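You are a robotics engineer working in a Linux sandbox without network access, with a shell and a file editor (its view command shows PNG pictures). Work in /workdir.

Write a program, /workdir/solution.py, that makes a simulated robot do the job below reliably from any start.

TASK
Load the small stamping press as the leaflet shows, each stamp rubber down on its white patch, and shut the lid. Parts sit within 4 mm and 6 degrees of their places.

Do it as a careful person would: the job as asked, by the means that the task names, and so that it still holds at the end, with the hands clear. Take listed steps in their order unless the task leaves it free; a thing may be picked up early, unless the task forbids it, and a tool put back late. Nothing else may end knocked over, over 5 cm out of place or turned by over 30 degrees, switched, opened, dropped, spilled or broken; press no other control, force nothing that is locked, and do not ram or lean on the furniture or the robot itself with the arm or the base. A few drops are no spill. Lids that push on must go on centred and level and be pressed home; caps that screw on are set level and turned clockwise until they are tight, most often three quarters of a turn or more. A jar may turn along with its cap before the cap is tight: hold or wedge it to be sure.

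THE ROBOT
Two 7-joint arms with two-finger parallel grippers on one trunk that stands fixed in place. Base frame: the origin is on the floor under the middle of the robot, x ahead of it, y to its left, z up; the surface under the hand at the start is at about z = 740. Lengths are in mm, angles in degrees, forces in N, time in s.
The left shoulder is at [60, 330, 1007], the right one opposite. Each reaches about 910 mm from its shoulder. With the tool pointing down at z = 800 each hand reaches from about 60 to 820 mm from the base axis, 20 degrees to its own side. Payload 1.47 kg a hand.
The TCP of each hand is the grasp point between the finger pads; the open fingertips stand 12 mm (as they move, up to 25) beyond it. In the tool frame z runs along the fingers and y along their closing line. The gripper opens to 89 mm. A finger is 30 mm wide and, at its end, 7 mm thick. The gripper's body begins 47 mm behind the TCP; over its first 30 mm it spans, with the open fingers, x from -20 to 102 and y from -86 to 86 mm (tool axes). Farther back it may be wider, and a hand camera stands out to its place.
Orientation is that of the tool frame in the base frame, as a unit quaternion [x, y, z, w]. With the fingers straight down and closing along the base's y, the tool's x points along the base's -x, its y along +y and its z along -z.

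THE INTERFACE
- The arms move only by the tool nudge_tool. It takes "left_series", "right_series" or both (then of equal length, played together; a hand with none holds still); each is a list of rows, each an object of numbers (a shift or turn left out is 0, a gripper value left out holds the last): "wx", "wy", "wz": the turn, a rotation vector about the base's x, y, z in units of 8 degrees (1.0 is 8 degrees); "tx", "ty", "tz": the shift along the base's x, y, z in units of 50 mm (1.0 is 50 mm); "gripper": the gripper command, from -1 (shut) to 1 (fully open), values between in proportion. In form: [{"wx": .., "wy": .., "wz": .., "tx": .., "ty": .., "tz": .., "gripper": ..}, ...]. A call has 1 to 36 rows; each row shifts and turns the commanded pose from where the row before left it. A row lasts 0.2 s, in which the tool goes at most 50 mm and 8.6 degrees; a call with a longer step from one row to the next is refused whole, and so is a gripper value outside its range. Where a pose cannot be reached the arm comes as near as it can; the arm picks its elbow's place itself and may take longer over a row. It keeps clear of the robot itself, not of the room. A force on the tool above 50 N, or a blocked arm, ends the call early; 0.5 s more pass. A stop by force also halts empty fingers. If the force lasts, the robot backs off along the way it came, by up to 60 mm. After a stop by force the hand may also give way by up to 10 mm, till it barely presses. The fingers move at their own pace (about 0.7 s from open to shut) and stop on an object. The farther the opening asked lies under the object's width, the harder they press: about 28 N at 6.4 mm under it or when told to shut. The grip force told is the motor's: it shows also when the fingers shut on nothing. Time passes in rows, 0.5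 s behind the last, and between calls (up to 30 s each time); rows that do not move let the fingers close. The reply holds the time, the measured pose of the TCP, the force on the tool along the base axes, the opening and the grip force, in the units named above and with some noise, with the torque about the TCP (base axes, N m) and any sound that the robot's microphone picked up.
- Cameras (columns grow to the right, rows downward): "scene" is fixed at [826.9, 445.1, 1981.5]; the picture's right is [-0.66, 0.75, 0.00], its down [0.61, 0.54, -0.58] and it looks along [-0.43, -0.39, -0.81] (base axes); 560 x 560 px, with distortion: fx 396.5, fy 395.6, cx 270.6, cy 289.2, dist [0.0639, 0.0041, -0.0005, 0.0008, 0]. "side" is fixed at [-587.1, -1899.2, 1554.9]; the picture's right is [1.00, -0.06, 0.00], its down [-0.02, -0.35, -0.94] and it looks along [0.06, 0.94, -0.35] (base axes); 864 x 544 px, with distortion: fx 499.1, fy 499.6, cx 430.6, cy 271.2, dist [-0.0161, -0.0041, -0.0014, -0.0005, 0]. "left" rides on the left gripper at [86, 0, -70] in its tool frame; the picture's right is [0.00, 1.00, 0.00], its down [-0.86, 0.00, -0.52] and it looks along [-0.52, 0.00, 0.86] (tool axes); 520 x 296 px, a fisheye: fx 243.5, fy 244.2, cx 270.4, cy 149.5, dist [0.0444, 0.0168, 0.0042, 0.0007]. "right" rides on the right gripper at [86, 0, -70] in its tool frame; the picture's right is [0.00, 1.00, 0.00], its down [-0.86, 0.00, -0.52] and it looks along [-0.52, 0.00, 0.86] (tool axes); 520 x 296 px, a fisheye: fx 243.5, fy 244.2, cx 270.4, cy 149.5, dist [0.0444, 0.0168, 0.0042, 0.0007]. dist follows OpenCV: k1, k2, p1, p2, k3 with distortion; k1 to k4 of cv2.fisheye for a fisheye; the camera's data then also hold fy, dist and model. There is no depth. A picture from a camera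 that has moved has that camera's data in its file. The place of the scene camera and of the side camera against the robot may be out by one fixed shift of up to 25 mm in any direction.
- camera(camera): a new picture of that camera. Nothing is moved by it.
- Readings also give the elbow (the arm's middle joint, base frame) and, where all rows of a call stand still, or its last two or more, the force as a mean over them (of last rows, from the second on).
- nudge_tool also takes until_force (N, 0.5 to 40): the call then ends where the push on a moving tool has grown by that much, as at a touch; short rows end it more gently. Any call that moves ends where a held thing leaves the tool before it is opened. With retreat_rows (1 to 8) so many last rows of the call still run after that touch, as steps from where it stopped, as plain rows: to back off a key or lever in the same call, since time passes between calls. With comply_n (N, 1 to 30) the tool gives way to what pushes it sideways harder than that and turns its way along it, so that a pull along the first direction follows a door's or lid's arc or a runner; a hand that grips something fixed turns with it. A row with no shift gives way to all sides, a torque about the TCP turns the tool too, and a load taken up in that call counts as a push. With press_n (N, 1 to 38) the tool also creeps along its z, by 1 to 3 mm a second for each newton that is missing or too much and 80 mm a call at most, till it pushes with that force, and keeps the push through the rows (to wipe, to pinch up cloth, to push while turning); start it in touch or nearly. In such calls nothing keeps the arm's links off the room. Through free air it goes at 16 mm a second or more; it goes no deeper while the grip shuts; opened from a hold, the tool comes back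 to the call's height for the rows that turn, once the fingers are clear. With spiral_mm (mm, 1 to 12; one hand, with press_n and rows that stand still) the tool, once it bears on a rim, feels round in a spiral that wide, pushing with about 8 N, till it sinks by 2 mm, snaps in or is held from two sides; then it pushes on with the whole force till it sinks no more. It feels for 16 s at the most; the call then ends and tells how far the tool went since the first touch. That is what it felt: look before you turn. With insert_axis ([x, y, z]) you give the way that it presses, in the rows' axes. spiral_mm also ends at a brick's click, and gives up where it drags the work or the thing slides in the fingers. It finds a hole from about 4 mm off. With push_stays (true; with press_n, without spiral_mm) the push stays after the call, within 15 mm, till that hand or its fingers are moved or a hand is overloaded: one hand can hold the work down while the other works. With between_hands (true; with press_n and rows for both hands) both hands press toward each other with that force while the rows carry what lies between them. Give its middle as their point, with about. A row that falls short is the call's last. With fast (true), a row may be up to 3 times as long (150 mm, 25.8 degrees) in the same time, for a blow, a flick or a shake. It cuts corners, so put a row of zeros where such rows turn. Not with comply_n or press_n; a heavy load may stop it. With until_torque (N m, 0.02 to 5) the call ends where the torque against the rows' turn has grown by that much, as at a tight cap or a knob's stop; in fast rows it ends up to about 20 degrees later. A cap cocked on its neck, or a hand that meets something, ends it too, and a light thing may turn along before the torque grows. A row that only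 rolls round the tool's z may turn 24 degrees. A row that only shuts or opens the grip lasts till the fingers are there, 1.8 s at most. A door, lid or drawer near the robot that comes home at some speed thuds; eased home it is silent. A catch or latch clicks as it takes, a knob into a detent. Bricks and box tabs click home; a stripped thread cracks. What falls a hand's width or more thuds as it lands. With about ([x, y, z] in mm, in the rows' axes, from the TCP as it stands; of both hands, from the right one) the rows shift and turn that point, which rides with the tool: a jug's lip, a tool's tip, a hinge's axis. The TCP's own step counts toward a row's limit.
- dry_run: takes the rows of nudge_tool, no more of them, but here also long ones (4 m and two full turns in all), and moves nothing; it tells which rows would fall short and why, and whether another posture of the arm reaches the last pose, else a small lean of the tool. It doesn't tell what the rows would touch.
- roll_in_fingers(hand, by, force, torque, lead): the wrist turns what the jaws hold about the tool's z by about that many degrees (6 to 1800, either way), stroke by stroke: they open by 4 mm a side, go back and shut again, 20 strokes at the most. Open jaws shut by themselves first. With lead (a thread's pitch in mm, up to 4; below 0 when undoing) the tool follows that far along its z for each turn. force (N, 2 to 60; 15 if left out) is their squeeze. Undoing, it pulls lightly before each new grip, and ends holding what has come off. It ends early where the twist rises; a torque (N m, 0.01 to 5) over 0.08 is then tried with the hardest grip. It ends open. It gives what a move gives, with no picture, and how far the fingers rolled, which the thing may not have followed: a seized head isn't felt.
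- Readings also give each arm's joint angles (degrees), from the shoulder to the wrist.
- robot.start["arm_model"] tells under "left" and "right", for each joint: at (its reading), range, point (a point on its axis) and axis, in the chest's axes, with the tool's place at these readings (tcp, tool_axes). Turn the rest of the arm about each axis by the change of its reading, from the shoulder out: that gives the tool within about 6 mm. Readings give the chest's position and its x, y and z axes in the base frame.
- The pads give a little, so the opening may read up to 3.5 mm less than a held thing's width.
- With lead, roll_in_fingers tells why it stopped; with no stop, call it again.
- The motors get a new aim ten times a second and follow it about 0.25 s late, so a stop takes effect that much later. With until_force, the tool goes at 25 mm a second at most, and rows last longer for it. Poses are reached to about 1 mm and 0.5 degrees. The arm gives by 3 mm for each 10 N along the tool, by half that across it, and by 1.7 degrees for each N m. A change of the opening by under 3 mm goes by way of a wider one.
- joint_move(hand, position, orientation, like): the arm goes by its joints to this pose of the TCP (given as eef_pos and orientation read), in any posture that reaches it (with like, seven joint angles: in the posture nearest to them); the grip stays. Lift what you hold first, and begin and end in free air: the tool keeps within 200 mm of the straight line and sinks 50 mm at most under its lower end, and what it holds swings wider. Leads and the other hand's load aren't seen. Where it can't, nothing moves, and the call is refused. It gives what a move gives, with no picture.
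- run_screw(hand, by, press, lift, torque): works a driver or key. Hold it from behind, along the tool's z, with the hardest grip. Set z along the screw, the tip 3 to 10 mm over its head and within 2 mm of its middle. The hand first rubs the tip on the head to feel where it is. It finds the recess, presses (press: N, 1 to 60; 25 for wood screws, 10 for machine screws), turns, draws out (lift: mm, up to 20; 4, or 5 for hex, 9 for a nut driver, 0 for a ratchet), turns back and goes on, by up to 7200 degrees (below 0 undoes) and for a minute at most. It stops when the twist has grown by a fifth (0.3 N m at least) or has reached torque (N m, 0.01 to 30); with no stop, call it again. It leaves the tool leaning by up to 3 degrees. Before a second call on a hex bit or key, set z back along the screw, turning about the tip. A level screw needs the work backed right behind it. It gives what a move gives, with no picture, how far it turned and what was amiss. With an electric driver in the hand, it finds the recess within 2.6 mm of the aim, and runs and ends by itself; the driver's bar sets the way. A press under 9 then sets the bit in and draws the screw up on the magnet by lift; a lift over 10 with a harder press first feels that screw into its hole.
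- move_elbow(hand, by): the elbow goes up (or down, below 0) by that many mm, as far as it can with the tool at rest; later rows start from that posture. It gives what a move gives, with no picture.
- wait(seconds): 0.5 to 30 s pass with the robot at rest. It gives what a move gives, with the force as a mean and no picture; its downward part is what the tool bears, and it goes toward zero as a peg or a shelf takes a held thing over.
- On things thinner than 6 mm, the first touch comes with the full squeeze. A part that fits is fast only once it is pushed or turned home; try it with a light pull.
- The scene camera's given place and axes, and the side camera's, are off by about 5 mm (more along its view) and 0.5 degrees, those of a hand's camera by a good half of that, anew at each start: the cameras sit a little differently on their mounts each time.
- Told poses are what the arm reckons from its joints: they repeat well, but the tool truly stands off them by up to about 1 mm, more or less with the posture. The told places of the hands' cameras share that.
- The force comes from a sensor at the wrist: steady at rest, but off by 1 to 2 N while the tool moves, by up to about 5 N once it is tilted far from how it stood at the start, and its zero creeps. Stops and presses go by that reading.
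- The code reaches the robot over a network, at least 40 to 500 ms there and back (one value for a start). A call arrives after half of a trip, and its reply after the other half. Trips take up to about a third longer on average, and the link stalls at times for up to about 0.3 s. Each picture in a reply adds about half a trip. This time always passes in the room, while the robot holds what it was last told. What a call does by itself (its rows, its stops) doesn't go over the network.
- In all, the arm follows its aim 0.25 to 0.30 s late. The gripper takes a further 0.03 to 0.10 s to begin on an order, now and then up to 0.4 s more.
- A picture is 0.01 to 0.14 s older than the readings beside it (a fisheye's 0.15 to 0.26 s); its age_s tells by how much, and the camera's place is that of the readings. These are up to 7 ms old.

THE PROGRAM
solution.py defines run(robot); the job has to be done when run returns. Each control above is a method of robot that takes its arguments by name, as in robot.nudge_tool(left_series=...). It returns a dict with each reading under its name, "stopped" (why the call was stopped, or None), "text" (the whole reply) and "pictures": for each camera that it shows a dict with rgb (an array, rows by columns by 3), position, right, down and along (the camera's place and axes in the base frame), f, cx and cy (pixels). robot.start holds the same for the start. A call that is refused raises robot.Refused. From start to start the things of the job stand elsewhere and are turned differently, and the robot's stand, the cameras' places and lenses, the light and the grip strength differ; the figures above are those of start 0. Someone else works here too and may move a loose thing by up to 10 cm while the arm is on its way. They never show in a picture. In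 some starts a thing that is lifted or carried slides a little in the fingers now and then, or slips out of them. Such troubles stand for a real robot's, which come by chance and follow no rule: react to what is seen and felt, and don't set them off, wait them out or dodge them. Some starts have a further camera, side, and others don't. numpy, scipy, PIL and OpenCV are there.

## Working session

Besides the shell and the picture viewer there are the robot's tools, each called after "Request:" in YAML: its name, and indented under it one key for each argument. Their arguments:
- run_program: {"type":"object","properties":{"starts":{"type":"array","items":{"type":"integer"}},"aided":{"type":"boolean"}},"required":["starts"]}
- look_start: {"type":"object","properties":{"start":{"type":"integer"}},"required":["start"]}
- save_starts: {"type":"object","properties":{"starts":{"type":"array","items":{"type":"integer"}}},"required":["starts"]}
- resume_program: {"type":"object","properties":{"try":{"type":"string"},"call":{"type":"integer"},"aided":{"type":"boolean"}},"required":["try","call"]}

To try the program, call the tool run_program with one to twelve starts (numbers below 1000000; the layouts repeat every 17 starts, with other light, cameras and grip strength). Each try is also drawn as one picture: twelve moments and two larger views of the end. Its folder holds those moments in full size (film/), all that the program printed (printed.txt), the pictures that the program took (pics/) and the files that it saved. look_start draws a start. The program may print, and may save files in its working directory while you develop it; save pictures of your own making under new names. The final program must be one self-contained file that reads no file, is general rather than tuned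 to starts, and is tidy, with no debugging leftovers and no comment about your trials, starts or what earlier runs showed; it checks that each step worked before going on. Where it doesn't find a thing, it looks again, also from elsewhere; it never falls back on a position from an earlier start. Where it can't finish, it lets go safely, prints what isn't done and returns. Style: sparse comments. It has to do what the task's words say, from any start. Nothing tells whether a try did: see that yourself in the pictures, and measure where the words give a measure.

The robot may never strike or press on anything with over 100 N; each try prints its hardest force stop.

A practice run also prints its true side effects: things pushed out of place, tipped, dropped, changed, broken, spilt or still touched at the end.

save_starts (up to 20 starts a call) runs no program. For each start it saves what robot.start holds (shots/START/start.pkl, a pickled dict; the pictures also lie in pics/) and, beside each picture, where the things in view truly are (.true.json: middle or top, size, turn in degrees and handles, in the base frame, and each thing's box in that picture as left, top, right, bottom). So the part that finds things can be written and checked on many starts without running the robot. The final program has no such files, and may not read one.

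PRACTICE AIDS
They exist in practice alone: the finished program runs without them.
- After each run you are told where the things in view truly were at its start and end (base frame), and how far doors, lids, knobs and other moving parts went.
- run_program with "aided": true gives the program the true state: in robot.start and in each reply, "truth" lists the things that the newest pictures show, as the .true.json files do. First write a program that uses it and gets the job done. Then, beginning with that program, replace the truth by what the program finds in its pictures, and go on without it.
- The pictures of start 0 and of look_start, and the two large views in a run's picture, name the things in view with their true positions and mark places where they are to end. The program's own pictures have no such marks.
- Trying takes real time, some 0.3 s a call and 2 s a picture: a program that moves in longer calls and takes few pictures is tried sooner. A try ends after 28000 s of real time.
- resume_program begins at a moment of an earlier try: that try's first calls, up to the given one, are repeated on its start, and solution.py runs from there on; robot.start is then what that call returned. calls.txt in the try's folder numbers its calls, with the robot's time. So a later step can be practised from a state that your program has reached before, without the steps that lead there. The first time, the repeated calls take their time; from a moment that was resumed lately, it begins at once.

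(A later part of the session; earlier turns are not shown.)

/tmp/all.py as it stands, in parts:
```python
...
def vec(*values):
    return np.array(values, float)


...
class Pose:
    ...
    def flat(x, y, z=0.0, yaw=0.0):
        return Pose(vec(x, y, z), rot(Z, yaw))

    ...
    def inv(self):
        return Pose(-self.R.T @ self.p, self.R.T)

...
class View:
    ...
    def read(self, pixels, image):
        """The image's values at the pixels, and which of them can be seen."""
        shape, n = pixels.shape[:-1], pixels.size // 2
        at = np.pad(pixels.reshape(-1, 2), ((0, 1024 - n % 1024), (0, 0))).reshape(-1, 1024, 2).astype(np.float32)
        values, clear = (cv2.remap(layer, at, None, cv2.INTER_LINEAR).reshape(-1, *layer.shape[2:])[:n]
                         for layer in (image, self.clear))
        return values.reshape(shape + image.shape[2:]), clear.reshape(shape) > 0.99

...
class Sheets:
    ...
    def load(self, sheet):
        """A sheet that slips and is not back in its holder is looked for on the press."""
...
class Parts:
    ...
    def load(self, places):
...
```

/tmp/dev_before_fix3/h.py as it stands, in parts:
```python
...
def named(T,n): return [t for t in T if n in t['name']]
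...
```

```bash
cd /workdir; awk '$1>340 && $1<=702' runs/072_start270/trace.txt | cut -c1-170; cat dev/x3.py; sed -n 60,144p dev/p2e.py
```

```text
342 pushed -0.24  r o1.3
342 pushed -0.24  r o1.3
342 pushed -0.24  r o1.3
345 floor 3.1  r o1.3 |lilac  [-16.5 -15.9 793. ] y0 t50
364 ladder 21.7  r o50.4 |lilac  [-18.5 -16.2 758. ] y0 t8
367 ladder  r o50.4 |lilac  [-17.5 -16.1 750. ] y0 t0
377 track False 0.97 1.3 0.06  r o88.9
377 card [-17.8 -16.5   0. ] 0.10  r o88.9
392 slide [-1.5 -7.5 -0. ] [-2.3  0.9  3.9]  r o49.9 |lilac  [-17.2 -18.1 750. ] y0 t0
398 track False 0.97 0.21 0.00  r o88.9
398 card [-17.5 -17.8   0. ] 0.12  r o88.9
398 known [('magne', 0.96, 537.0, 251.0), ('magne', 0.76, 467.0, 241.0), ('e sta', 0.89, 696.0, 134.0), ('e but', 0.93, 696.0, 199.0), ('e dai', 0.89, 696.0, 263.0), ('e 
439 inspect a magnet [697.7 320.6 748. ] -60 [0.2 0.  1. ] 0.98  l o88.9
448 refit a magnet 1.0 2.2 0.10  l o20.8
459 down 1.7 12 21 0.00  l o20.8
462 held  l o12.0 |teal m hand[-0.1  0.3 25.1] y-0 t14
483 landed [-0.3  0.1  0. ]  l o12.0
483 put [ 0.2 -0.4  1.7] [-0.3  0.1  0. ]  l o12.0 |teal m hand[-0.5 -0.1 25.1] y-0 t2
483 release a magnet 0  l o12.0
493 inspect a magnet [410.2  84.  743.7] -61 [-0.1 -0.   1. ] 0.97  l o17.2
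498 refit a magnet 0.89 1.2 0.39  l o21.3
509 down -0.08 12 21 0.00  l o21.3
511 held  l o12.0 |teal m hand[-0.1  0.  24.6] y-0 t0
518 track False 0.98 0.30 -0.00  l o12.0
518 hover True  l o12.0 |teal m hand[-0.2  0.1 24.6] y-0 t0
525 landed [ 0.1 -0.2  0.1]  l o12.0
527 slid up [ 0.  -0.6  0.1] [-1.3  0.1  0. ]  l o12.0
530 put [ 0.  -0.5 -0. ] [-0.8  0.   1.9]  l o12.0 |teal m hand[-1.  -0.1 24.7] y-0 t0
530 release a magnet 0  l o12.0
535 track False 0.99 0.23 0.05  l o17.2
535 refit a magnet 1.0 0.92 0.35  l o17.2
535 sits a magnet 1.5 0.42 0.00 -0.41 
544 inspect a magnet [538.4 249.5 751.4] -36 [-0.  0.  1.] 1.0  l o17.2
552 refit a magnet 1.0 1.7 -0.32  l o21.3
560 down 0.42 12 21 0.00  l o20.8
562 held  l o12.0 |teal m hand[ 0.9 -0.5 24.1] y-1 t0
570 track False 0.98 0.35 0.19  l o12.0
570 hover True  l o12.0 |teal m hand[ 0.4  0.4 24.3] y-0 t1
580 landed [-0.1 -0.1  0.2]  l o12.0
583 slid up [-0.3  0.8 -0.2] [-0.4 -0.3 -0.2]  l o12.0
584 put [-0.3  0.6 -0.3] [-0.9  0.2  1.5]  l o12.0 |teal m hand[ 0.5  0.5 24.4] y-0 t0
584 release a magnet 0  l o12.0
589 track False 0.98 0.52 -0.08  l o17.2
589 refit a magnet 1.0 1.6 0.02  l o17.2
589 sits a magnet 2.4 0.22 0.00 -0.56 
596 track False 0.98 0.65 -0.02  l o16.9
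596 inspect a magnet [ 494.9 -138.   753.2] -98 [ 0. -0.  1.] 1.0  l o16.9
596 sits a magnet 1.7 0.06 -0.10 0.07 
606 inspect a magnet [801.5 212.3 743.2] -4 [-0. -0.  1.] 1.0  l o16.9
612 refit a magnet 1.0 0.01 0.09  l o20.8
623 down 0.53 12 21 1.2  l o21.3
625 held  l o12.0 |teal m hand[-6.9  0.3 26.4] y-0 t1
633 track False 0.98 0.81 -0.02  l o12.0
633 hover True  l o12.0 |teal m hand[-6.7  0.5 26.6] y-0 t1
644 landed [-1.  -0.1  0. ]  l o12.0
646 slid up [0.5 0.3 0.1] [-0.7 -0.5 -0.6]  l o12.0
647 put [0.6 0.2 0. ] [-1.2 -0.2  1.1]  l o12.0 |small  [  3.5  -0.  749. ] y0 t0 |teal m hand[-8.1  0.3 26.6] y-0 t0 |teal m hand[-51.   35.9  15. ] y-89 t0 |teal m hand
647 release a magnet 0  l o12.0
653 track False 0.99 2.3 0.37  l o16.9
653 refit a magnet 1.0 0.59 0.09  l o16.9
653 sits a magnet 2.9 0.28 0.00 -2.2 
664 track False 0.99 0.58 -0.19  l o16.9
664 inspect a magnet [ 539.3 -111.4  752.5] -8 [0. 0. 1.] 1.0  l o16.9
664 sits a magnet 2.8 0.15 -0.78 -2.3 
671 track False 0.99 0.20 -0.02  l o16.9
671 inspect a magnet [ 539.4 -111.4  752. ] -7 [0.1 0.  1. ] 0.98  l o16.9
677 track False 0.99 0.36 -0.02  l o20.8
677 refit a magnet 0.89 0.64 -0.71  l o20.8
688 down 2.1 12 21.0 0.00  l o20.8
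690 held  l o12.0 |teal m hand[-0.9  0.4 25.7] y-0 t0 |lilac  hand[-45.2 -64.1  28.7] y90 t0
693 landed [-0.4 -0.5 -0.4]  l o12.0
695 slid up [0.  1.  0.2] [ 0.   1.2 -0.2]  l o12.0
696 put [0.  0.7 0.2] [-0.3  0.7  1.5]  l o12.0 |teal m hand[-1.6  0.2 25.7] y0 t0 |lilac  hand[-45.7 -62.2  28.7] y-90 t0
696 release a magnet 0  l o12.0
702 track False 0.99 0.37 -0.01  l o17.2
702 refit a magnet 1.0 0.30 -0.26  l o17.2
702 sits a magnet 1.6 0.25 0.00 -0.86 


import pickle, traceback, sys
OUT=open('trace.txt','w')
def say(*a): print(*a,file=OUT,flush=True)
LOG=[]; WATCH=['']; B=[None]; SEEN={}; EV=[]
_look=Arm.look
def look(self):
    v=_look(self); b=B[0]
    LOG.append(dict(tag=traceback.extract_stack(limit=3)[1].name,t=self.state['t'],side=self.side,pic=self.state['pictures'][self.side],tool=(v.tool.p,v.tool.R),opening=v.opening,truth=self.state.get('truth'),extra=(self.mount.copy(),self.gain.copy()),press=b.press and (b.press.p,b.press.R),card=b.card and (b.card.p,b.card.R)))
    return v
Arm.look=look
_call=Arm._call
def call(self,control,**a):
    try: r=_call(self,control,**a)
    except self.robot.Refused as e:
        say('REFUSED',control,str(e)[:150]); raise
    for w in ('heard','leant'):
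        for l in r['text'].split('\n'):
            if w in l: say(f"{self.state['t']:.0f} NOTE",control,l[:100])
    if r['stopped'] and 'until_force' not in a: say(f"{self.state['t']:.0f} STOP",control,r['stopped'][:120])
    return r
Arm._call=call
np.set_printoptions(suppress=True,precision=1,linewidth=200)
def fmt(x):
    if isinstance(x,(float,np.floating)): return f'{x:.2f}' if abs(x)<1 else f'{x:.1f}'
    if isinstance(x,str): return x[:50]
    if isinstance(x,tuple): return ' '.join(fmt(y) for y in x)
    return str(x)
def TRACE(tag,arm,*a):
    if tag=='start': B[0]=arm; return
    st=B[0].left.state; out=''
    if arm: out=f" {arm.side[0]} o{arm.opening}"
    if tag in ('pinch','out','hover','side','floor','ladder','card','slide','held','put','lost','sits','swing') and st.get('truth'):
        pr=[t for t in st['truth'] if 'stamping press' in t['name']]
        P=Pose.flat(*pr[0]['centre'][:2],0,pr[0]['yaw'])@Pose.flat(-3.5,0) if pr else B[0].press
        for t in st['truth']:
            if 'size' not in t: continue
            key=(t['name'],tuple(t['centre']))
            if key not in SEEN and len(SEEN) and 'board' not in t['name']:
                if tag in('held','hover','out','pinch','put') and arm and 'press' not in t['name']: out+=f" |{t['name'][:6]} hand{arm.pose.inv@vec(*t['centre'])} y{wrap(t['yaw']-arm.pose.yaw,180):.0f} t{t['tilt']}"
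                else: out+=f" |{t['name'][:6]} {P.inv@vec(*t['centre'])} y{wrap(t['yaw']-P.yaw):.0f} t{t['tilt']}"
        for t in st['truth']: SEEN[(t['name'],tuple(t['centre']))]=1
    if tag in ('miss','lost','slid'): EV.append(f"{st['t']:.0f}{tag}")
    say(f"{st['t']:.0f} {tag}",*[fmt(x) for x in a],out)
_run=run
def judge(robot):
    T={}
    for e in LOG[-1:]+[dict(truth=robot.camera(camera='scene').get('truth'))]:
        T={}
        for t in e['truth'] or []: 'size' in t and T.setdefault((t['name'],tuple(t['centre'])),t)
        lid=[t['now'] for t in e['truth'] or [] if 'now' in t]
    T=list(T.values()); pr=[t for t in T if 'stamping press' in t['name']]
    if not pr: return ''
    P=Pose.flat(*pr[0]['centre'][:2],0,B[0].press.yaw)@Pose.flat(-3.5,0); out=[]
    for n,goal,sym,tl in [('foam',Pose.flat(0,0,746),180,None),('grid',Pose.flat(0,0,749),180,0),('lilac',CORNERED+Z*750,360,0)]+[('teal' if pl.kind is MAGNET else pl.kind.name.split()[1],CORNERED@pl.pose@Pose.flat(0,1.53*(pl.kind is STAR),0,180),180 if pl.kind is MAGNET else 360,0 if pl.kind is MAGNET else 180) for pl in PLACES]:
        g=P@goal; c=[t for t in T if n in t['name']]
        if not c: out.append(n[:2]+'?'); continue
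        t=min(c,key=lambda t:np.linalg.norm(g.p-t['centre'])); d=np.linalg.norm(g.p-t['centre']); a=wrap(t['yaw']-g.yaw,sym)
        out.append(f"{n[:2]}{d:.1f}"+(f"/y{a:.0f}" if abs(a)>2 else '')+(f"/t{t['tilt']}" if tl is not None and abs(t['tilt']-tl)>1 else ''))
    return ' '.join(out)+f' lid{lid}'
def run(robot):
    try: _run(robot)
    finally:
        pickle.dump(dict(log=LOG,truth=robot.start.get('truth') or []),open('log.pkl','wb'))
        b=B[0]; r=judge(robot) if robot.start.get('truth') and b.press else ''
        print(r,' '.join(EV[:12])); say('END',r)
    score: float = 1.0
    blocked: tuple = ()
    doubted: bool = False

    @property
    def on_side(self):
        return abs(self.pose.R[2, 1]) > 0.7

    @property
    def on_lid(self):
        return self.pose.p[2] > RIM + 2

    @property
    def tilted(self):
        return np.abs(self.pose.R[2]).max() < cos(3)

    def corners(self, pose=None):
        return (pose or self.pose) @ np.array([(*xy, z) for xy in self.kind.shape for z in (-4, 4)])

    def grip(self, closing, lean=0.0, offset=0.0):
        """The fingers close along that direction, lean about it and end a little above the part's foot."""
        resting = Pose(np.zeros(3), rot(X, 90 * np.sign(self.pose.R[2, 1]) * self.on_side))
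        corners, level = self.corners(resting), rot(Z, closing - 90)
        R, span = level @ rot(Y, lean) @ DOWN, corners @ level[:, 1]
        corner = lowest_corner(R, np.ptp(span))
        p = level @ vec(offset, (span.max() + span.min()) / 2, 0) - R @ (corner * (min(1, abs(lean) / 35), 1, 1))
        p[2] = corners[:, 2].min() + self.kind.tip_gap - R[2] @ corner
        usual = closing % 180 in ((90,) if self.kind is MAGNET else self.kind.grips)
        cost = abs(lean) / 12 + abs(offset) / 9 + (0 if usual else 2)
        return Grip(resting.inv @ Pose(p, R), round(np.ptp(span)), cost)

    def grips(self, by_the_end=False):
        def ways(closing):
            length = np.ptp(self.corners(Pose.flat(0, 0, 0, -closing))[:, 1])
            others = [(0, 9), (15, 0), (30, 0), (42, 0)]
            if by_the_end:
                others += [(0, length / 2 + 8), (0, length / 4 + 9), (30, length / 2 - 5), (30, 5 - length / 2)]
            return [(0, 0)] + [(s * lean, s * offset) for lean, offset in others for s in (-1, 1)]

        closings = {*self.kind.grips, 0} if by_the_end else self.kind.grips
        return [self.grip(closing + turn, *way) for closing in closings for turn in (0, 180) for way in ways(closing)]

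    def risk(self, fingers):
        """How likely fingers at those points are stopped by an unseen straight step that stopped the earlier ones."""
        def stopped(points):
            low = points[points[:, 2] < self.corners()[:, 2].min() + 9]
            beyond = (low @ sides).max(0, initial=-np.inf) - (self.corners() @ sides).max(0)
            return ramp(beyond - np.arange(0, 18, 1.5)[:, None], -1.5, 1)

        if not self.blocked:
            return 0.0
        sides = np.array([rot(Z, turn) @ X for turn in range(0, 360, 10)]).T
        weight = np.prod([stopped(points) + 0.003 for points in self.blocked], 0)
        return (weight * stopped(fingers)).sum() / weight.sum()


@dataclass
class Move:
    arm: Arm
    q: np.ndarray
    grip: Grip
    goal: Pose
    opening: float
    height: float


def carried(take, put, grip, height):
    """Tool poses for a carry with the part's middle at that height."""
    return [tool + Z * (height - (tool @ grip.tool.inv).p[2]) for tool in (take, put)]


def levelled(pose):
    """Takes a slight tilt for an error of measurement."""
    up = pose.R[:, np.abs(pose.R[2]).argmax()]
    axis = np.cross(up * np.sign(up[2]), Z)
    return pose if np.linalg.norm(axis) > sin(7) else Pose(pose.p, rot(axis, np.degrees(1)) @ pose.R)


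def plain(view, points):
    """Where a level grid of 5 mm shows nothing but bare table, mat or board for 45 mm around."""
    looks = cv2.GaussianBlur(np.dstack([view.hue, 0.3 * view.logs.mean(2)]), (0, 0), 1.5)
    values, seen = view.sample(points, looks)
    disc = cv2.getStructuringElement(cv2.MORPH_ELLIPSE, (19, 19))
    even = (cv2.morphologyEx(values, cv2.MORPH_GRADIENT, disc) < 0.14).all(-1)
    return even & (cv2.erode(np.uint8(seen), disc) > 0) & (view.sample(points, grey(view))[0] < 0.5)
```

```bash
cd /workdir; cat dev/p1.py
```

```text
"""Loads the small stamping press as its leaflet shows and shuts the lid.

Lengths are in mm and angles in degrees. The press frame has its origin in the middle of the well,
x toward the hinge and the red dot at (-x, -y); heights are always those of the base frame.
"""
import itertools
from contextlib import contextmanager, suppress
from dataclasses import dataclass
from functools import cache, cached_property

import cv2
import numpy as np
from scipy import ndimage
from scipy.optimize import least_squares
from scipy.spatial import ConvexHull
from scipy.spatial.transform import Rotation

X, Y, Z = np.eye(3)
DOWN = np.diag([-1.0, 1.0, -1.0])
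TABLE = 740.0
CAMERA_AT, WRIST = np.array([86.0, 0.0, -70.0]), np.array([0.0, 0.0, -247.0])


class Trouble(Exception):
    """A step that could not be carried out."""


class Miss(Trouble):
    """A try that failed and may be repeated after a new look."""


# ---------------------------------------------------------------- geometry

def vec(*values):
    return np.array(values, float)


def unit(v):
    return np.asarray(v, float) / np.linalg.norm(v)


def rot(axis, degrees):
    return cv2.Rodrigues(np.asarray(axis, float) * np.radians(degrees))[0]


def turn_of(R):
    return np.degrees(Rotation.from_matrix(R).as_rotvec())


def wrap(angle, period=360.0):
    return (angle + period / 2) % period - period / 2


def heading(v):
    return float(np.degrees(np.arctan2(v[1], v[0])))


def cos(degrees):
    return np.cos(np.radians(degrees))


def sin(degrees):
    return np.sin(np.radians(degrees))


@dataclass
class Pose:
    p: np.ndarray
    R: np.ndarray

    @staticmethod
    def flat(x, y, z=0.0, yaw=0.0):
        return Pose(vec(x, y, z), rot(Z, yaw))

    def __matmul__(self, other):
        if isinstance(other, Pose):
            return Pose(self.p + self.R @ other.p, self.R @ other.R)
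        return np.asarray(other, float) @ self.R.T + self.p

    def __add__(self, shift):
        return Pose(self.p + shift, self.R)

    @property
    def inv(self):
        return Pose(-self.R.T @ self.p, self.R.T)

    @property
    def yaw(self):
        return heading(self.R[:, 0])

    def toward(self, other, share):
        turn = turn_of(other.R @ self.R.T)
        return Pose(self.p + share * (other.p - self.p), rot(turn, share) @ self.R)

    def gap(self, other):
        """Horizontal distance and turn about the vertical from here to the other pose."""
        return float(np.linalg.norm((other.p - self.p)[:2])), float(wrap(other.yaw - self.yaw))


@dataclass
class Box:
    pose: Pose
    half: tuple

    def distance(self, points):
        d = np.abs(self.pose.inv @ points) - self.half
        return np.linalg.norm(np.maximum(d, 0), axis=-1) + np.minimum(d.max(-1), 0)

    def corners(self):
        return self.pose @ (np.array(list(itertools.product((-1, 1), repeat=3))) * self.half)

    @cached_property
    def top(self):
        return self.corners()[:, 2].max()


# ---------------------------------------------------------------- the arms

def tip_reach(opening):
    """How far the fingertips stand beyond the TCP."""
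    return float(np.sqrt(55.0 ** 2 - (opening / 2 - 8.5) ** 2) - 29.5)


def hand_spheres(opening):
    knuckle = [(0, s * (44 + 0.38 * opening), -42 - 0.25 * opening, 10) for s in (-1, 1)]
    return np.array(knuckle + [(0, -25, -72, 30), (0, 25, -72, 30), (0, -14, -120, 38), (0, 14, -120, 38),
                               (-42, 0, -100, 24), (0, 0, -175, 46), (0, 0, -235, 50), (88, 0, -82, 22)], float)


def finger_spheres(opening):
    return np.array([(x, s * (opening / 2 + 5), z, 9) for x in (-8, 8) for s in (-1, 1)
                     for z in (-12, tip_reach(opening) - 8)], float)


def rows_between(a, b, count):
    step = np.r_[(b.p - a.p) / 50, turn_of(b.R @ a.R.T) / 8] / count
    return [dict(zip(("tx", "ty", "tz", "wx", "wy", "wz"), step.tolist()))] * count


def emptied(reply):
    """Whether the call was stopped because something left the fingers, which may be told a call late."""
    return "left the tool" in (reply["stopped"] or "")


class Chain:
    """Kinematics of one arm."""

    def __init__(self, model, chest):
        self.at = np.array(model["at"])
        self.range = np.array(model["range"])
        self.points = chest @ np.array(model["point"])
        self.axes = np.array([unit(chest.R @ a) for a in model["axis"]])
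        self.tool = chest @ Pose(np.array(model["tcp"]),
                                 Rotation.from_matrix(np.array(model["tool_axes"]).T).as_matrix())
        self.shoulder = self.points[0]

    def forward(self, q):
        R, t, points, axes = np.eye(3), np.zeros(3), np.empty((7, 3)), np.empty((7, 3))
        for i, turn in enumerate(self.axes * np.radians(q - self.at)[:, None]):
            points[i], axes[i] = R @ self.points[i] + t, R @ self.axes[i]
            R = R @ cv2.Rodrigues(turn)[0]
            t = points[i] - R @ self.points[i]
        return Pose(t, R) @ self.tool, points, axes

    def inverse(self, goal, q, fixed=None):
        q = np.array(q, float)
        for _ in range(30):
            tool, points, axes = self.forward(q)
            error = np.r_[(goal.p - tool.p) / 300, cv2.Rodrigues(goal.R @ tool.R.T)[0].ravel()]
            if np.abs(error).max() < 2e-3:
                return q
            J = np.r_[np.cross(axes, tool.p - points).T / 300, axes.T]
            if fixed is not None:
                J[:, fixed] = 0
            error *= min(1.0, 0.5 / np.linalg.norm(error))
            q += np.degrees(J.T @ np.linalg.solve(J @ J.T + 2e-3 * np.eye(6), error))
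        return None

    def postures(self, goal):
        """Joint angles that reach the goal, the elbow highest first."""
        wrist = goal @ WRIST - self.shoulder
        if np.linalg.norm(wrist) > 725:
            return
        sense = np.sign(self.axes[0, 2])
        q = vec(sense * heading(wrist), np.linalg.norm(wrist) / 7 - 58, 0, 195 - np.linalg.norm(wrist) / 5, 0, 70, 0)
        tool, _, axes = self.forward(q)
        q[6] = turn_of(goal.R @ tool.R.T) @ axes[6]
        middle = self.inverse(goal, q, fixed=2)
        last = {s: q if middle is None else middle for s in (-1, 0, 1)}
        for swivel in (0, 20, -20, 40, -40, 60, -60, 80, -80):
            seed = last[np.sign(swivel)].copy()
            seed[0] -= (swivel - seed[2]) * cos(seed[1])
            seed[2] = swivel
            found = self.inverse(goal, seed, fixed=2)
            if found is not None:
                last[np.sign(swivel)] = found
                yield np.r_[found[:6], wrap(found[6])]

    def slack(self, q):
        """Degrees to the nearest joint limit or to the stretched elbow."""
        return float(min((q - self.range[:, 0]).min(), (self.range[:, 1] - q).min(), q[3] - 32))

    def spheres(self, q, hand):
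        """The elbow's housing stands out along its axis, and the forearm's own axis passes the elbow by."""
        tool, points, axes = self.forward(q)
        shoulder, elbow, wrist = points[[0, 3, 5]]
        bend = wrist + 0.65 * axes[4] * ((elbow - wrist) @ axes[4])
        upper = [np.r_[shoulder + s * (elbow - shoulder), 72] for s in (0.3, 0.65, 1.0)]
        fore = [np.r_[elbow + s * (wrist - elbow), 62] for s in (0.25, 0.5, 0.75, 1.0)]
        housing = [np.r_[middle + side * out * axes[3], radius] for side in (-1, 1)
                   for middle, out, radius in ((elbow, 52, 55), ((elbow + bend) / 2, 40, 50), (bend, 15, 48))]
        return np.r_[upper, fore, housing, np.c_[tool @ hand[:, :3], hand[:, 3]]]


class Arm:
    def __init__(self, robot, side, state, room):
        self.robot, self.side, self.state, self.room = robot, side, state, room
        chest = Pose(np.array(state["chest position"]), np.array(state["chest axes"]).T)
        self.chain = Chain(state["arm_model"][side], chest)
        self.aim = self.pose
        self.mount, self.gain = np.zeros(6), np.ones(3)
        self.other = None
        self.settled, self.parked, self.busy, self.loaded = True, False, False, False
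        self.rest = Pose(vec(260, 390 if side == "left" else -390, 1080), rot(Z, 180) @ DOWN)
        self.rest_q = next(self.chain.postures(self.rest))

    def _read(self, name):
        return np.array(self.state[f"{self.side}_{name}"], float)

    @property
    def pose(self):
        return Pose(self._read("eef_pos"), Rotation.from_quat(self._read("orientation")).as_matrix())

    @property
    def q(self):
        return self._read("joint angles")

    @property
    def force(self):
        return self._read("ft_force")

    @property
    def opening(self):
        return float(self._read("opening"))

    def _call(self, control, **arguments):
        reply = getattr(self.robot, control)(**arguments)
        self.state.update(reply)
        return reply

    # planning

    def body(self, q=None):
        return self.chain.spheres(self.q if q is None else q, hand_spheres(self.opening))

    def room_for(self, q, hand, beside):
        """The arm's distances from the spheres beside it, from the table and from each thing of the room."""
        own = self.chain.spheres(q, hand)
        apart = np.linalg.norm(own[:, None, :3] - beside[:, :3], axis=2) - own[:, 3:] - beside[:, 3]
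        return vec(apart.min() - 10, (own[:, 2] - own[:, 3]).min() - TABLE,
                   *((box.distance(own[:, :3]) - own[:, 3]).min() for box in self.room.values() if box))

    def plan(self, poses, opening, beside=None):
        """The best first posture for following the poses, as (cost, first joint angles, last ones), or None."""
        if max(np.linalg.norm(pose @ WRIST - self.chain.shoulder) for pose in poses) > 725:
            return None
        if beside is None:
            beside = self.other.body(None if self.other.busy else self.other.rest_q)
        path = [poses[0]]
        for a, b in zip(poses, poses[1:]):
            n = int(max(np.linalg.norm(b.p - a.p) / 80, np.linalg.norm(turn_of(b.R @ a.R.T)) / 40)) + 1
            path += [a.toward(b, (i + 1) / n) for i in range(n)]
        hand, best = hand_spheres(opening), None
        for box in filter(None, self.room.values()):
            spheres = np.r_[hand, finger_spheres(opening) - (0, 0, 0, 5)] if box.top > TABLE + 40 else hand
            if (box.distance(np.array([pose @ spheres[:, :3] for pose in path])) - spheres[:, 3]).min() < 5:
                return None
        for first in self.chain.postures(poses[0]):
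            q, slack, room = first, 90.0, 90.0
            for pose in path:
                q = self.chain.inverse(pose, q)
                if q is None:
                    break
                slack, room = min(slack, self.chain.slack(q)), min(room, *self.room_for(q, hand, beside))
                if slack < 4 or room < 5:
                    break
            else:
                cost = abs(first[2]) / 40 + max(0, 22 - slack) / 5 + max(0, 25 - room) / 10
                if best is None or cost < best[0]:
                    best = cost, first, q
            if best is not None and best[0] <= abs(first[2]) / 40 + 0.5:
                break
        return best

    def _way_is_free(self, way, hand):
        def lowest(q):
            spheres = self.chain.spheres(q, hand)
            return (spheres[:, 2] - spheres[:, 3]).min()

        beside, ends = self.other.body(), (way[0], way[-1])
        least = np.min([self.room_for(q, hand, beside) - 2 for q in ends], 0).clip(max=15)
        for a, b in zip(way, way[1:]):
            floor = min(TABLE + 45, lowest(a) - 2, lowest(b) - 2)
            for share in np.linspace(0, 1, int(np.abs(b - a).max() / 6) + 3)[1:]:
                q = a + share * (b - a)
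                if lowest(q) < floor or (self.room_for(q, hand, beside) < least).any():
                    return False
        return True

    def _raised(self, q, rise):
        tool = self.chain.forward(q)[0]
        out = (tool.p - self.chain.shoulder) * (1, 1, 0)
        raised = self.chain.inverse(tool + (Z * rise - unit(out) * 0.6 * rise * (np.linalg.norm(out) > 480)), q)
        return raised if raised is not None and self.chain.slack(raised) > 1 else None

    def _ways(self, q):
        """Lists of postures to pass through on the way to q, the simplest first."""
        for rises in sorted(itertools.product((0, 50, 120, 200), repeat=2), key=sum):
            vias = [self._raised(end, rise) for end, rise in zip((self.q, q), rises) if rise]
            if all(via is not None for via in vias):
                yield vias
        lifts = [via for via in (self._raised(end, 50) for end in (self.q, q)) if via is not None]
        noise = np.random.default_rng(0)
        for i in range(120):
            via = self.q + noise.uniform(0.2, 0.8) * (q - self.q) + noise.normal(0, 10 + i / 4, 7)
            if self.chain.slack(via) > 8:
                yield [via]
                yield lifts[:1] + [via] + lifts[1:]

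    # moving

    def travel(self, goal, q, load=()):
        """Goes through free air to the goal, in the posture q. The load is given as spheres in the tool frame."""
        if goal is not self.rest and not self.other.busy:
            self.other.park()
        hand = np.vstack([hand_spheres(self.opening), finger_spheres(self.opening), *load])
        for vias in self._ways(q):
            if self._way_is_free([self.q] + vias + [q], hand):
                try:
                    for via in vias:
                        self._joint_move(self.chain.forward(via)[0], via)
                    self._joint_move(goal, q)
                    return
                except self.robot.Refused:
                    continue
        raise Trouble(f"the {self.side} arm finds no free way")

    def park(self):
        if not self.parked:
            self.travel(self.rest, self.rest_q)
            self.parked = True

    def _joint_move(self, goal, q):
        for _ in range(2):
            reply = self._call("joint_move", hand=self.side, position=goal.p.tolist(),
                               orientation=Rotation.from_matrix(goal.R).as_quat().tolist(), like=q.tolist())
            if not emptied(reply):
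                break
        self.aim, self.settled, self.parked = self.pose if reply["stopped"] else goal, False, False
        if reply["stopped"]:
            raise Trouble(f"the {self.side} arm was stopped on its way: {reply['stopped']}")

    def reach(self, *choices):
        """Goes to the first of the poses that can be reached and opens the fingers out of the camera's way."""
        for goal in choices:
            plan = self.plan([goal], 89)
            if plan is not None:
                self.travel(goal, plan[1])
                if self.opening < 85:
                    self.grip(89)
                return True
        return False

    def follow(self, *poses, speed=150.0, guard=None):
        """Moves the tool straight through the poses. Returns why it was stopped, or None."""
        rows = []
        for a, b in zip((self.aim,) + poses, poses):
            count = max(np.linalg.norm(b.p - a.p) / (0.2 * speed), np.linalg.norm(turn_of(b.R @ a.R.T)) / 8)
            rows += rows_between(a, b, int(count) + 1)
        extra = {} if guard is None else {"until_force": guard}
        self.settled = self.parked = False
        for i in range(0, len(rows), 36):
            reply = self._call("nudge_tool", **{f"{self.side}_series": rows[i:i + 36]}, **extra)
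            if reply["stopped"]:
                self.aim = self.pose
                if emptied(reply) and not self.loaded and len(poses) == 1:
                    return self.follow(*poses, speed=speed, guard=guard)
                return reply["stopped"]
        self.aim = poses[-1] if np.linalg.norm(poses[-1].p - self.pose.p) < 4 else self.pose
        return None

    def wipe(self, goal, force):
        """Keeps pressing down with that force on the way to the goal."""
        count = min(int(np.abs(self.aim.gap(goal)).max() / 1.5) + 1, 24)
        rows = rows_between(self.aim, self.aim, 8) + rows_between(self.aim, goal, count) + rows_between(goal, goal, 4)
        self._call("nudge_tool", **{f"{self.side}_series": rows}, press_n=force, insert_axis=[0, 0, -1])
        self.aim = self.pose

    def trim(self, goal, within=0.5):
        """Takes out what the last move left over."""
        for _ in range(3):
            now = self.pose
            turn = goal.R @ now.R.T
            if np.linalg.norm(goal.p - now.p) < within and np.linalg.norm(turn_of(turn)) < 0.3:
                break
            self.follow(Pose(self.aim.p + 0.8 * (goal.p - now.p), rot(turn_of(turn), 0.8) @ self.aim.R), speed=30)
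            self.aim = goal

    def touch(self, shift, speed=6.0, force=2.0):
        """Feels its way along the shift. Returns how far it got before a touch, or None."""
        start = self.aim
        return (self.pose.p - start.p) @ unit(shift) if self.follow(start + shift, speed=speed, guard=force) else None

    def bear_down(self, force):
        """Sinks in small steps until it presses that hard, and stays there."""
        calm = self.force[2]
        for _ in range(4):
            self.follow(self.aim + Z * -0.8, speed=10)
            if self.force[2] > calm + force:
                break

    def grip(self, opening):
        self._call("nudge_tool", **{f"{self.side}_series": [{"gripper": float(np.clip(opening / 44.5 - 1, -1, 1))}]})
        return self.opening

    def let_go(self):
        """Sets down whatever is held and rises."""
        if self.loaded:
            self.touch(Z * (TABLE - self.aim.p[2]), speed=25, force=3)
            self.grip(self.opening + 8)
        self.loaded = self.busy = False
        if self.aim.p[2] < TABLE + 150:
            self.follow(self.aim + Z * 60, speed=25, guard=8)

    def look(self):
        if not self.settled:
            self._call("wait", seconds=0.5)
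            self.settled = True
        picture = self._call("camera", camera=self.side)["pictures"][self.side]
        return View(picture, self, self.pose, self.opening)


# ---------------------------------------------------------------- pictures

class View:
    """One picture of a hand camera, placed with the arm's measured camera mount."""

    def __init__(self, picture, arm, tool, opening):
        self.rgb = np.ascontiguousarray(picture["rgb"]).astype(np.float32)
        self.arm, self.tool, self.opening = arm, tool, opening
        axes = np.array([picture["right"], picture["down"], picture["along"]], float).T
        self.told = Pose(tool @ CAMERA_AT, Rotation.from_matrix(axes).as_matrix())
        self.focal = vec(picture["f"], picture.get("fy", picture["f"]))
        self.centre = vec(picture["cx"], picture["cy"])
        self.dist = np.array(picture["dist"], float)

    def camera(self, mount=None):
        mount = self.arm.mount if mount is None else mount
        return self.told @ Pose(mount[:3], rot(mount[3:], 1))

    def project(self, points, mount=None):
        q = self.camera(mount).inv @ points
        r = np.hypot(q[..., 0], q[..., 1]) + 1e-9
        t = np.minimum(np.arctan2(r, q[..., 2]), 1.5)
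        return q[..., :2] * (t * np.polyval(np.r_[self.dist[::-1], 1], t * t) / r)[..., None] * self.focal + self.centre
```

```bash
cd /workdir; cat > dev/drift.py <<'E'
exec(open('/workdir/dev/h.py').read())
d=sys.argv[1]
D=pickle.load(open(d+'/log.pkl','rb'))['log']
last=None
for e in D:
    if not e['card']: continue
    T={}
    for t in e['truth'] or []: 'size' in t and T.setdefault((t['name'],tuple(t['centre'])),t)
    T=list(T.values()); pr=named(T,'stamping press')
    if not pr: continue
    P=Pose.flat(*pr[0]['centre'][:2],0,Pose(*e['press']).yaw)@Pose.flat(-3.5,0)
    s=f"P{pr[0]['centre'][:2]} {pr[0]['yaw']}"
    key=[tuple(pr[0]['centre'])]
    for n in ('foam','grid','lilac','teal'):
        for t in sorted(named(T,n),key=lambda t:tuple((P.inv@vec(*t['centre']))[:2].round(-1))):
            q=P.inv@vec(*t['centre'])
            if abs(q[0])<80 and abs(q[1])<100 and q[2]<756: s+=f" {n[:2]}({q[0]:.1f},{q[1]:.1f})"; key.append(tuple(t['centre']))
    if key!=last: print(f"{e['t']:.0f} {e['tag'][:6]:6} y{P.yaw:.1f}",s)
    last=key
E
for n in 270 278 277; do echo == $n; python3 dev/drift.py runs/072_start$n | awk '$1<1000 || '$n'!=270'; done
```

```text
== 270
435 close_ y82.0 P[562.0, -157.0] 82.0 fo(-0.6,0.4) gr(0.4,0.6) li(-17.2,-18.1)
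535 fill   y82.0 P[562.0, -157.0] 82.0 fo(-0.6,0.4) gr(0.4,0.6) li(-17.2,-18.1) te(-43.6,69.1)
589 fill   y82.2 P[562.0, -157.0] 82.0 fo(-0.6,0.5) gr(0.4,0.6) li(-17.3,-18.0) te(-43.3,69.3) te(12.3,68.8)
653 fill   y82.1 P[561.0, -158.0] 82.0 fo(-0.6,0.4) gr(-0.6,0.4) li(-18.2,-18.1) te(-44.8,72.1) te(10.7,71.7) te(46.2,27.1)
702 fill   y82.3 P[561.0, -158.0] 82.0 fo(-0.6,0.5) gr(-0.6,0.5) li(-17.3,-18.0) te(-44.7,72.2) te(10.9,71.7) te(45.4,25.9)
889 fill   y82.3 P[561.0, -158.0] 82.0 fo(-0.6,0.5) gr(-0.6,0.5) li(-18.3,-18.1) te(-44.6,72.2) te(10.9,71.7) te(44.5,-64.1) te(45.4,25.9)
964 look_o y82.5 P[561.0, -158.0] 82.0 fo(-0.6,0.5) gr(0.4,0.6) li(-18.3,-18.0) te(-43.1,70.5) te(10.2,71.5) te(45.2,-64.1) te(46.5,25.8)
== 278
416 close_ y92.2 P[550.0, -2.0] 92.0 fo(0.5,0.1) gr(-0.5,0.2) li(-17.2,-18.2)
460 fill   y91.7 P[550.0, -2.0] 92.0 fo(0.5,0.1) gr(-0.5,1.1) li(-17.0,-17.4) te(-45.5,69.5)
508 fill   y91.7 P[548.0, -2.0] 92.0 fo(-0.5,-0.9) gr(0.5,0.1) li(-17.1,-18.4) te(-44.5,68.5) te(10.6,68.8)
557 fill   y91.6 P[550.0, -3.0] 92.0 fo(-0.5,0.1) gr(-1.5,1.1) li(-18.0,-16.4) te(-46.5,72.4) te(9.5,71.9) te(48.4,29.7)
598 fill   y91.4 P[550.0, -3.0] 92.0 fo(-0.5,0.1) gr(-0.5,1.1) li(-17.9,-16.5) te(-45.8,72.2) te(9.2,71.9) te(44.2,28.0)
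654 fill   y91.7 P[550.0, -3.0] 92.0 fo(-0.5,0.1) gr(-0.5,1.1) li(-18.0,-16.4) te(-45.3,72.5) te(9.7,71.8) te(44.7,-61.3) te(44.4,27.8)
754 fill   y91.8 P[550.0, -3.0] 92.0 fo(-0.5,0.1) gr(-0.5,1.1) li(-18.0,-16.3) te(-45.3,72.6) te(9.8,72.8) te(44.6,-60.3) te(45.4,27.7)
802 fill   y91.7 P[550.0, -3.0] 92.0 fo(-0.5,0.1) gr(-0.5,1.1) li(-18.0,-15.4) te(-45.4,72.5) te(9.7,72.8) te(44.7,-60.3) te(45.3,27.8)
990 fill   y91.7 P[550.0, -3.0] 92.0 fo(-0.5,0.1) gr(-0.5,1.1) li(-18.0,-16.4) te(-45.4,72.5) te(9.7,72.8) te(44.7,-61.3) te(45.3,27.8)
1035 fill   y91.7 P[550.0, -3.0] 92.0 fo(-0.5,0.1) gr(-0.5,1.1) li(-18.0,-16.4) te(-45.4,72.5) te(9.6,72.9) te(44.7,-61.2) te(44.3,27.8)
1082 fill   y91.7 P[551.0, -2.0] 92.0 fo(-0.5,0.1) gr(0.5,-0.9) li(-17.0,-18.4) te(-46.4,72.5) te(10.5,70.8) te(47.7,-61.3) te(49.3,26.7)
1118 fill   y92.2 P[551.0, -2.0] 92.0 fo(-1.5,1.2) gr(0.5,0.1) li(-17.2,-18.2) te(-44.8,69.9) te(11.3,71.7) te(47.1,-60.8) te(48.6,27.3)
1167 fill   y92.3 P[551.0, -3.0] 92.0 fo(-0.5,1.2) gr(0.5,1.1) li(-17.2,-17.2) te(-42.8,69.9) te(11.3,71.7) te(47.1,-60.8) te(48.6,27.2)
1235 fill   y92.1 P[551.0, -2.0] 92.0 fo(0.5,-0.9) gr(0.5,1.1) li(-16.2,-17.3) te(-41.8,72.7) te(11.1,69.8) te(47.3,-60.7) te(49.5,27.3)
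1278 fill   y91.1 P[551.0, -2.0] 92.0 fo(0.5,-0.9) gr(0.5,1.1) li(-16.8,-17.6) te(-43.2,71.9) te(9.8,69.9) te(47.4,-61.8) te(49.0,28.2)
1351 look_o y91.2 P[551.0, -2.0] 91.0 fo(0.5,-0.9) gr(0.5,1.1) li(-16.9,-17.6) te(-42.1,71.9) te(10.9,69.9) te(46.2,-62.9) te(49.1,28.1)
== 277
413 close_ y-89.7 P[678.0, -73.0] -90.0 fo(-0.5,0.0) gr(-0.5,0.0) li(-18.6,-17.9)
540 fill   y-90.3 P[678.0, -73.0] -90.0 fo(-0.5,-0.0) gr(-0.5,-1.0) li(-17.4,-18.1) te(-44.9,68.7)
622 close_ y-90.3 P[678.0, -73.0] -90.0 fo(-0.5,-0.0) gr(-0.5,-1.0) li(-17.4,-18.1)
653 shift  y-90.3 P[678.0, -73.0] -90.0 fo(-0.5,-0.0) gr(-0.5,-1.0) li(-17.4,-18.1) te(-44.8,68.8)
672 fill   y-89.7 P[678.0, -73.0] -90.0 fo(-0.5,0.0) gr(-0.5,-1.0) li(-17.6,-17.9) te(-43.2,69.2) te(11.8,69.0)
762 fill   y-89.9 P[678.0, -73.0] -90.0 fo(-0.5,0.0) gr(-0.5,-1.0) li(-18.5,-17.9) te(-43.3,69.1) te(11.7,69.0) te(44.6,25.9)
878 pick   y-89.8 P[678.0, -73.0] -90.0 fo(-0.5,0.0) gr(-0.5,-1.0) li(-18.6,-17.9)
898 shift  y-89.8 P[678.0, -73.0] -90.0 fo(-0.5,0.0) gr(-0.5,-1.0) li(-18.6,-17.9) te(-43.3,69.1) te(11.7,69.0) te(44.6,25.9)
915 fill   y-89.7 P[678.0, -73.0] -90.0 fo(-0.5,0.0) gr(-0.5,-1.0) li(-18.6,-17.9) te(-43.1,69.3) te(12.9,69.0) te(46.2,-62.2) te(45.6,25.8)
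934 close_ y-89.7 P[678.0, -73.0] -90.0 fo(-0.5,0.0) gr(-0.5,-1.0) li(-18.6,-17.9) te(-43.2,69.2) te(12.8,69.0) te(46.2,-62.2)
936 close_ y-89.7 P[678.0, -73.0] -90.0 fo(-0.5,0.0) gr(-0.5,-1.0) li(-18.6,-17.9) te(-43.2,69.2) te(46.2,-62.2)
946 pick   y-89.7 P[678.0, -73.0] -90.0 fo(-0.5,0.0) gr(-0.5,-1.0) li(-18.6,-17.9) te(-43.2,69.2) te(12.8,69.0) te(45.6,25.8)
962 shift  y-89.7 P[678.0, -73.0] -90.0 fo(-0.5,0.0) gr(-0.5,-1.0) li(-18.6,-17.9) te(-43.2,69.2) te(12.8,69.0) te(46.2,-62.2) te(45.6,25.8)
978 fill   y-90.5 P[678.0, -73.0] -90.0 fo(-0.5,-0.0) gr(-0.5,-1.0) li(-17.4,-18.2) te(-44.1,68.6) te(11.9,69.1) te(47.0,-61.6) te(45.3,26.3)
983 close_ y-90.5 P[678.0, -73.0] -90.0 fo(-0.5,-0.0) gr(-0.5,-1.0) li(-17.3,-18.2) te(-44.1,68.6) te(11.9,69.1) te(45.3,26.4)
993 pick   y-90.5 P[678.0, -73.0] -90.0 fo(-0.5,-0.0) gr(-0.5,-1.0) li(-17.3,-18.2) te(-44.1,68.6)
1024 close_ y-90.5 P[678.0, -73.0] -90.0 fo(-0.5,-0.0) gr(-0.5,-1.0) li(-17.3,-18.2) te(-44.1,68.6) te(11.9,69.1) te(47.0,-61.6) te(45.3,26.4)
1173 fill   y-90.4 P[678.0, -73.0] -90.0 fo(-0.5,-0.0) gr(-0.5,-1.0) li(-18.4,-18.1) te(-44.0,68.7) te(12.0,69.1) te(46.9,-61.7) te(45.3,26.3)
1263 fill   y-90.4 P[678.0, -73.0] -90.0 fo(-0.5,-0.0) gr(-0.5,-1.0) li(-17.4,-18.1) te(-43.9,68.7) te(12.1,69.1) te(46.9,-61.7) te(45.3,26.3)
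1371 look_o y-90.5 P[675.0, -72.0] -90.0 fo(-0.5,1.0) gr(0.5,-0.0) li(-17.3,-18.2) te(-43.1,69.6) te(12.9,69.1) te(47.0,-62.6) te(46.3,26.4)
```

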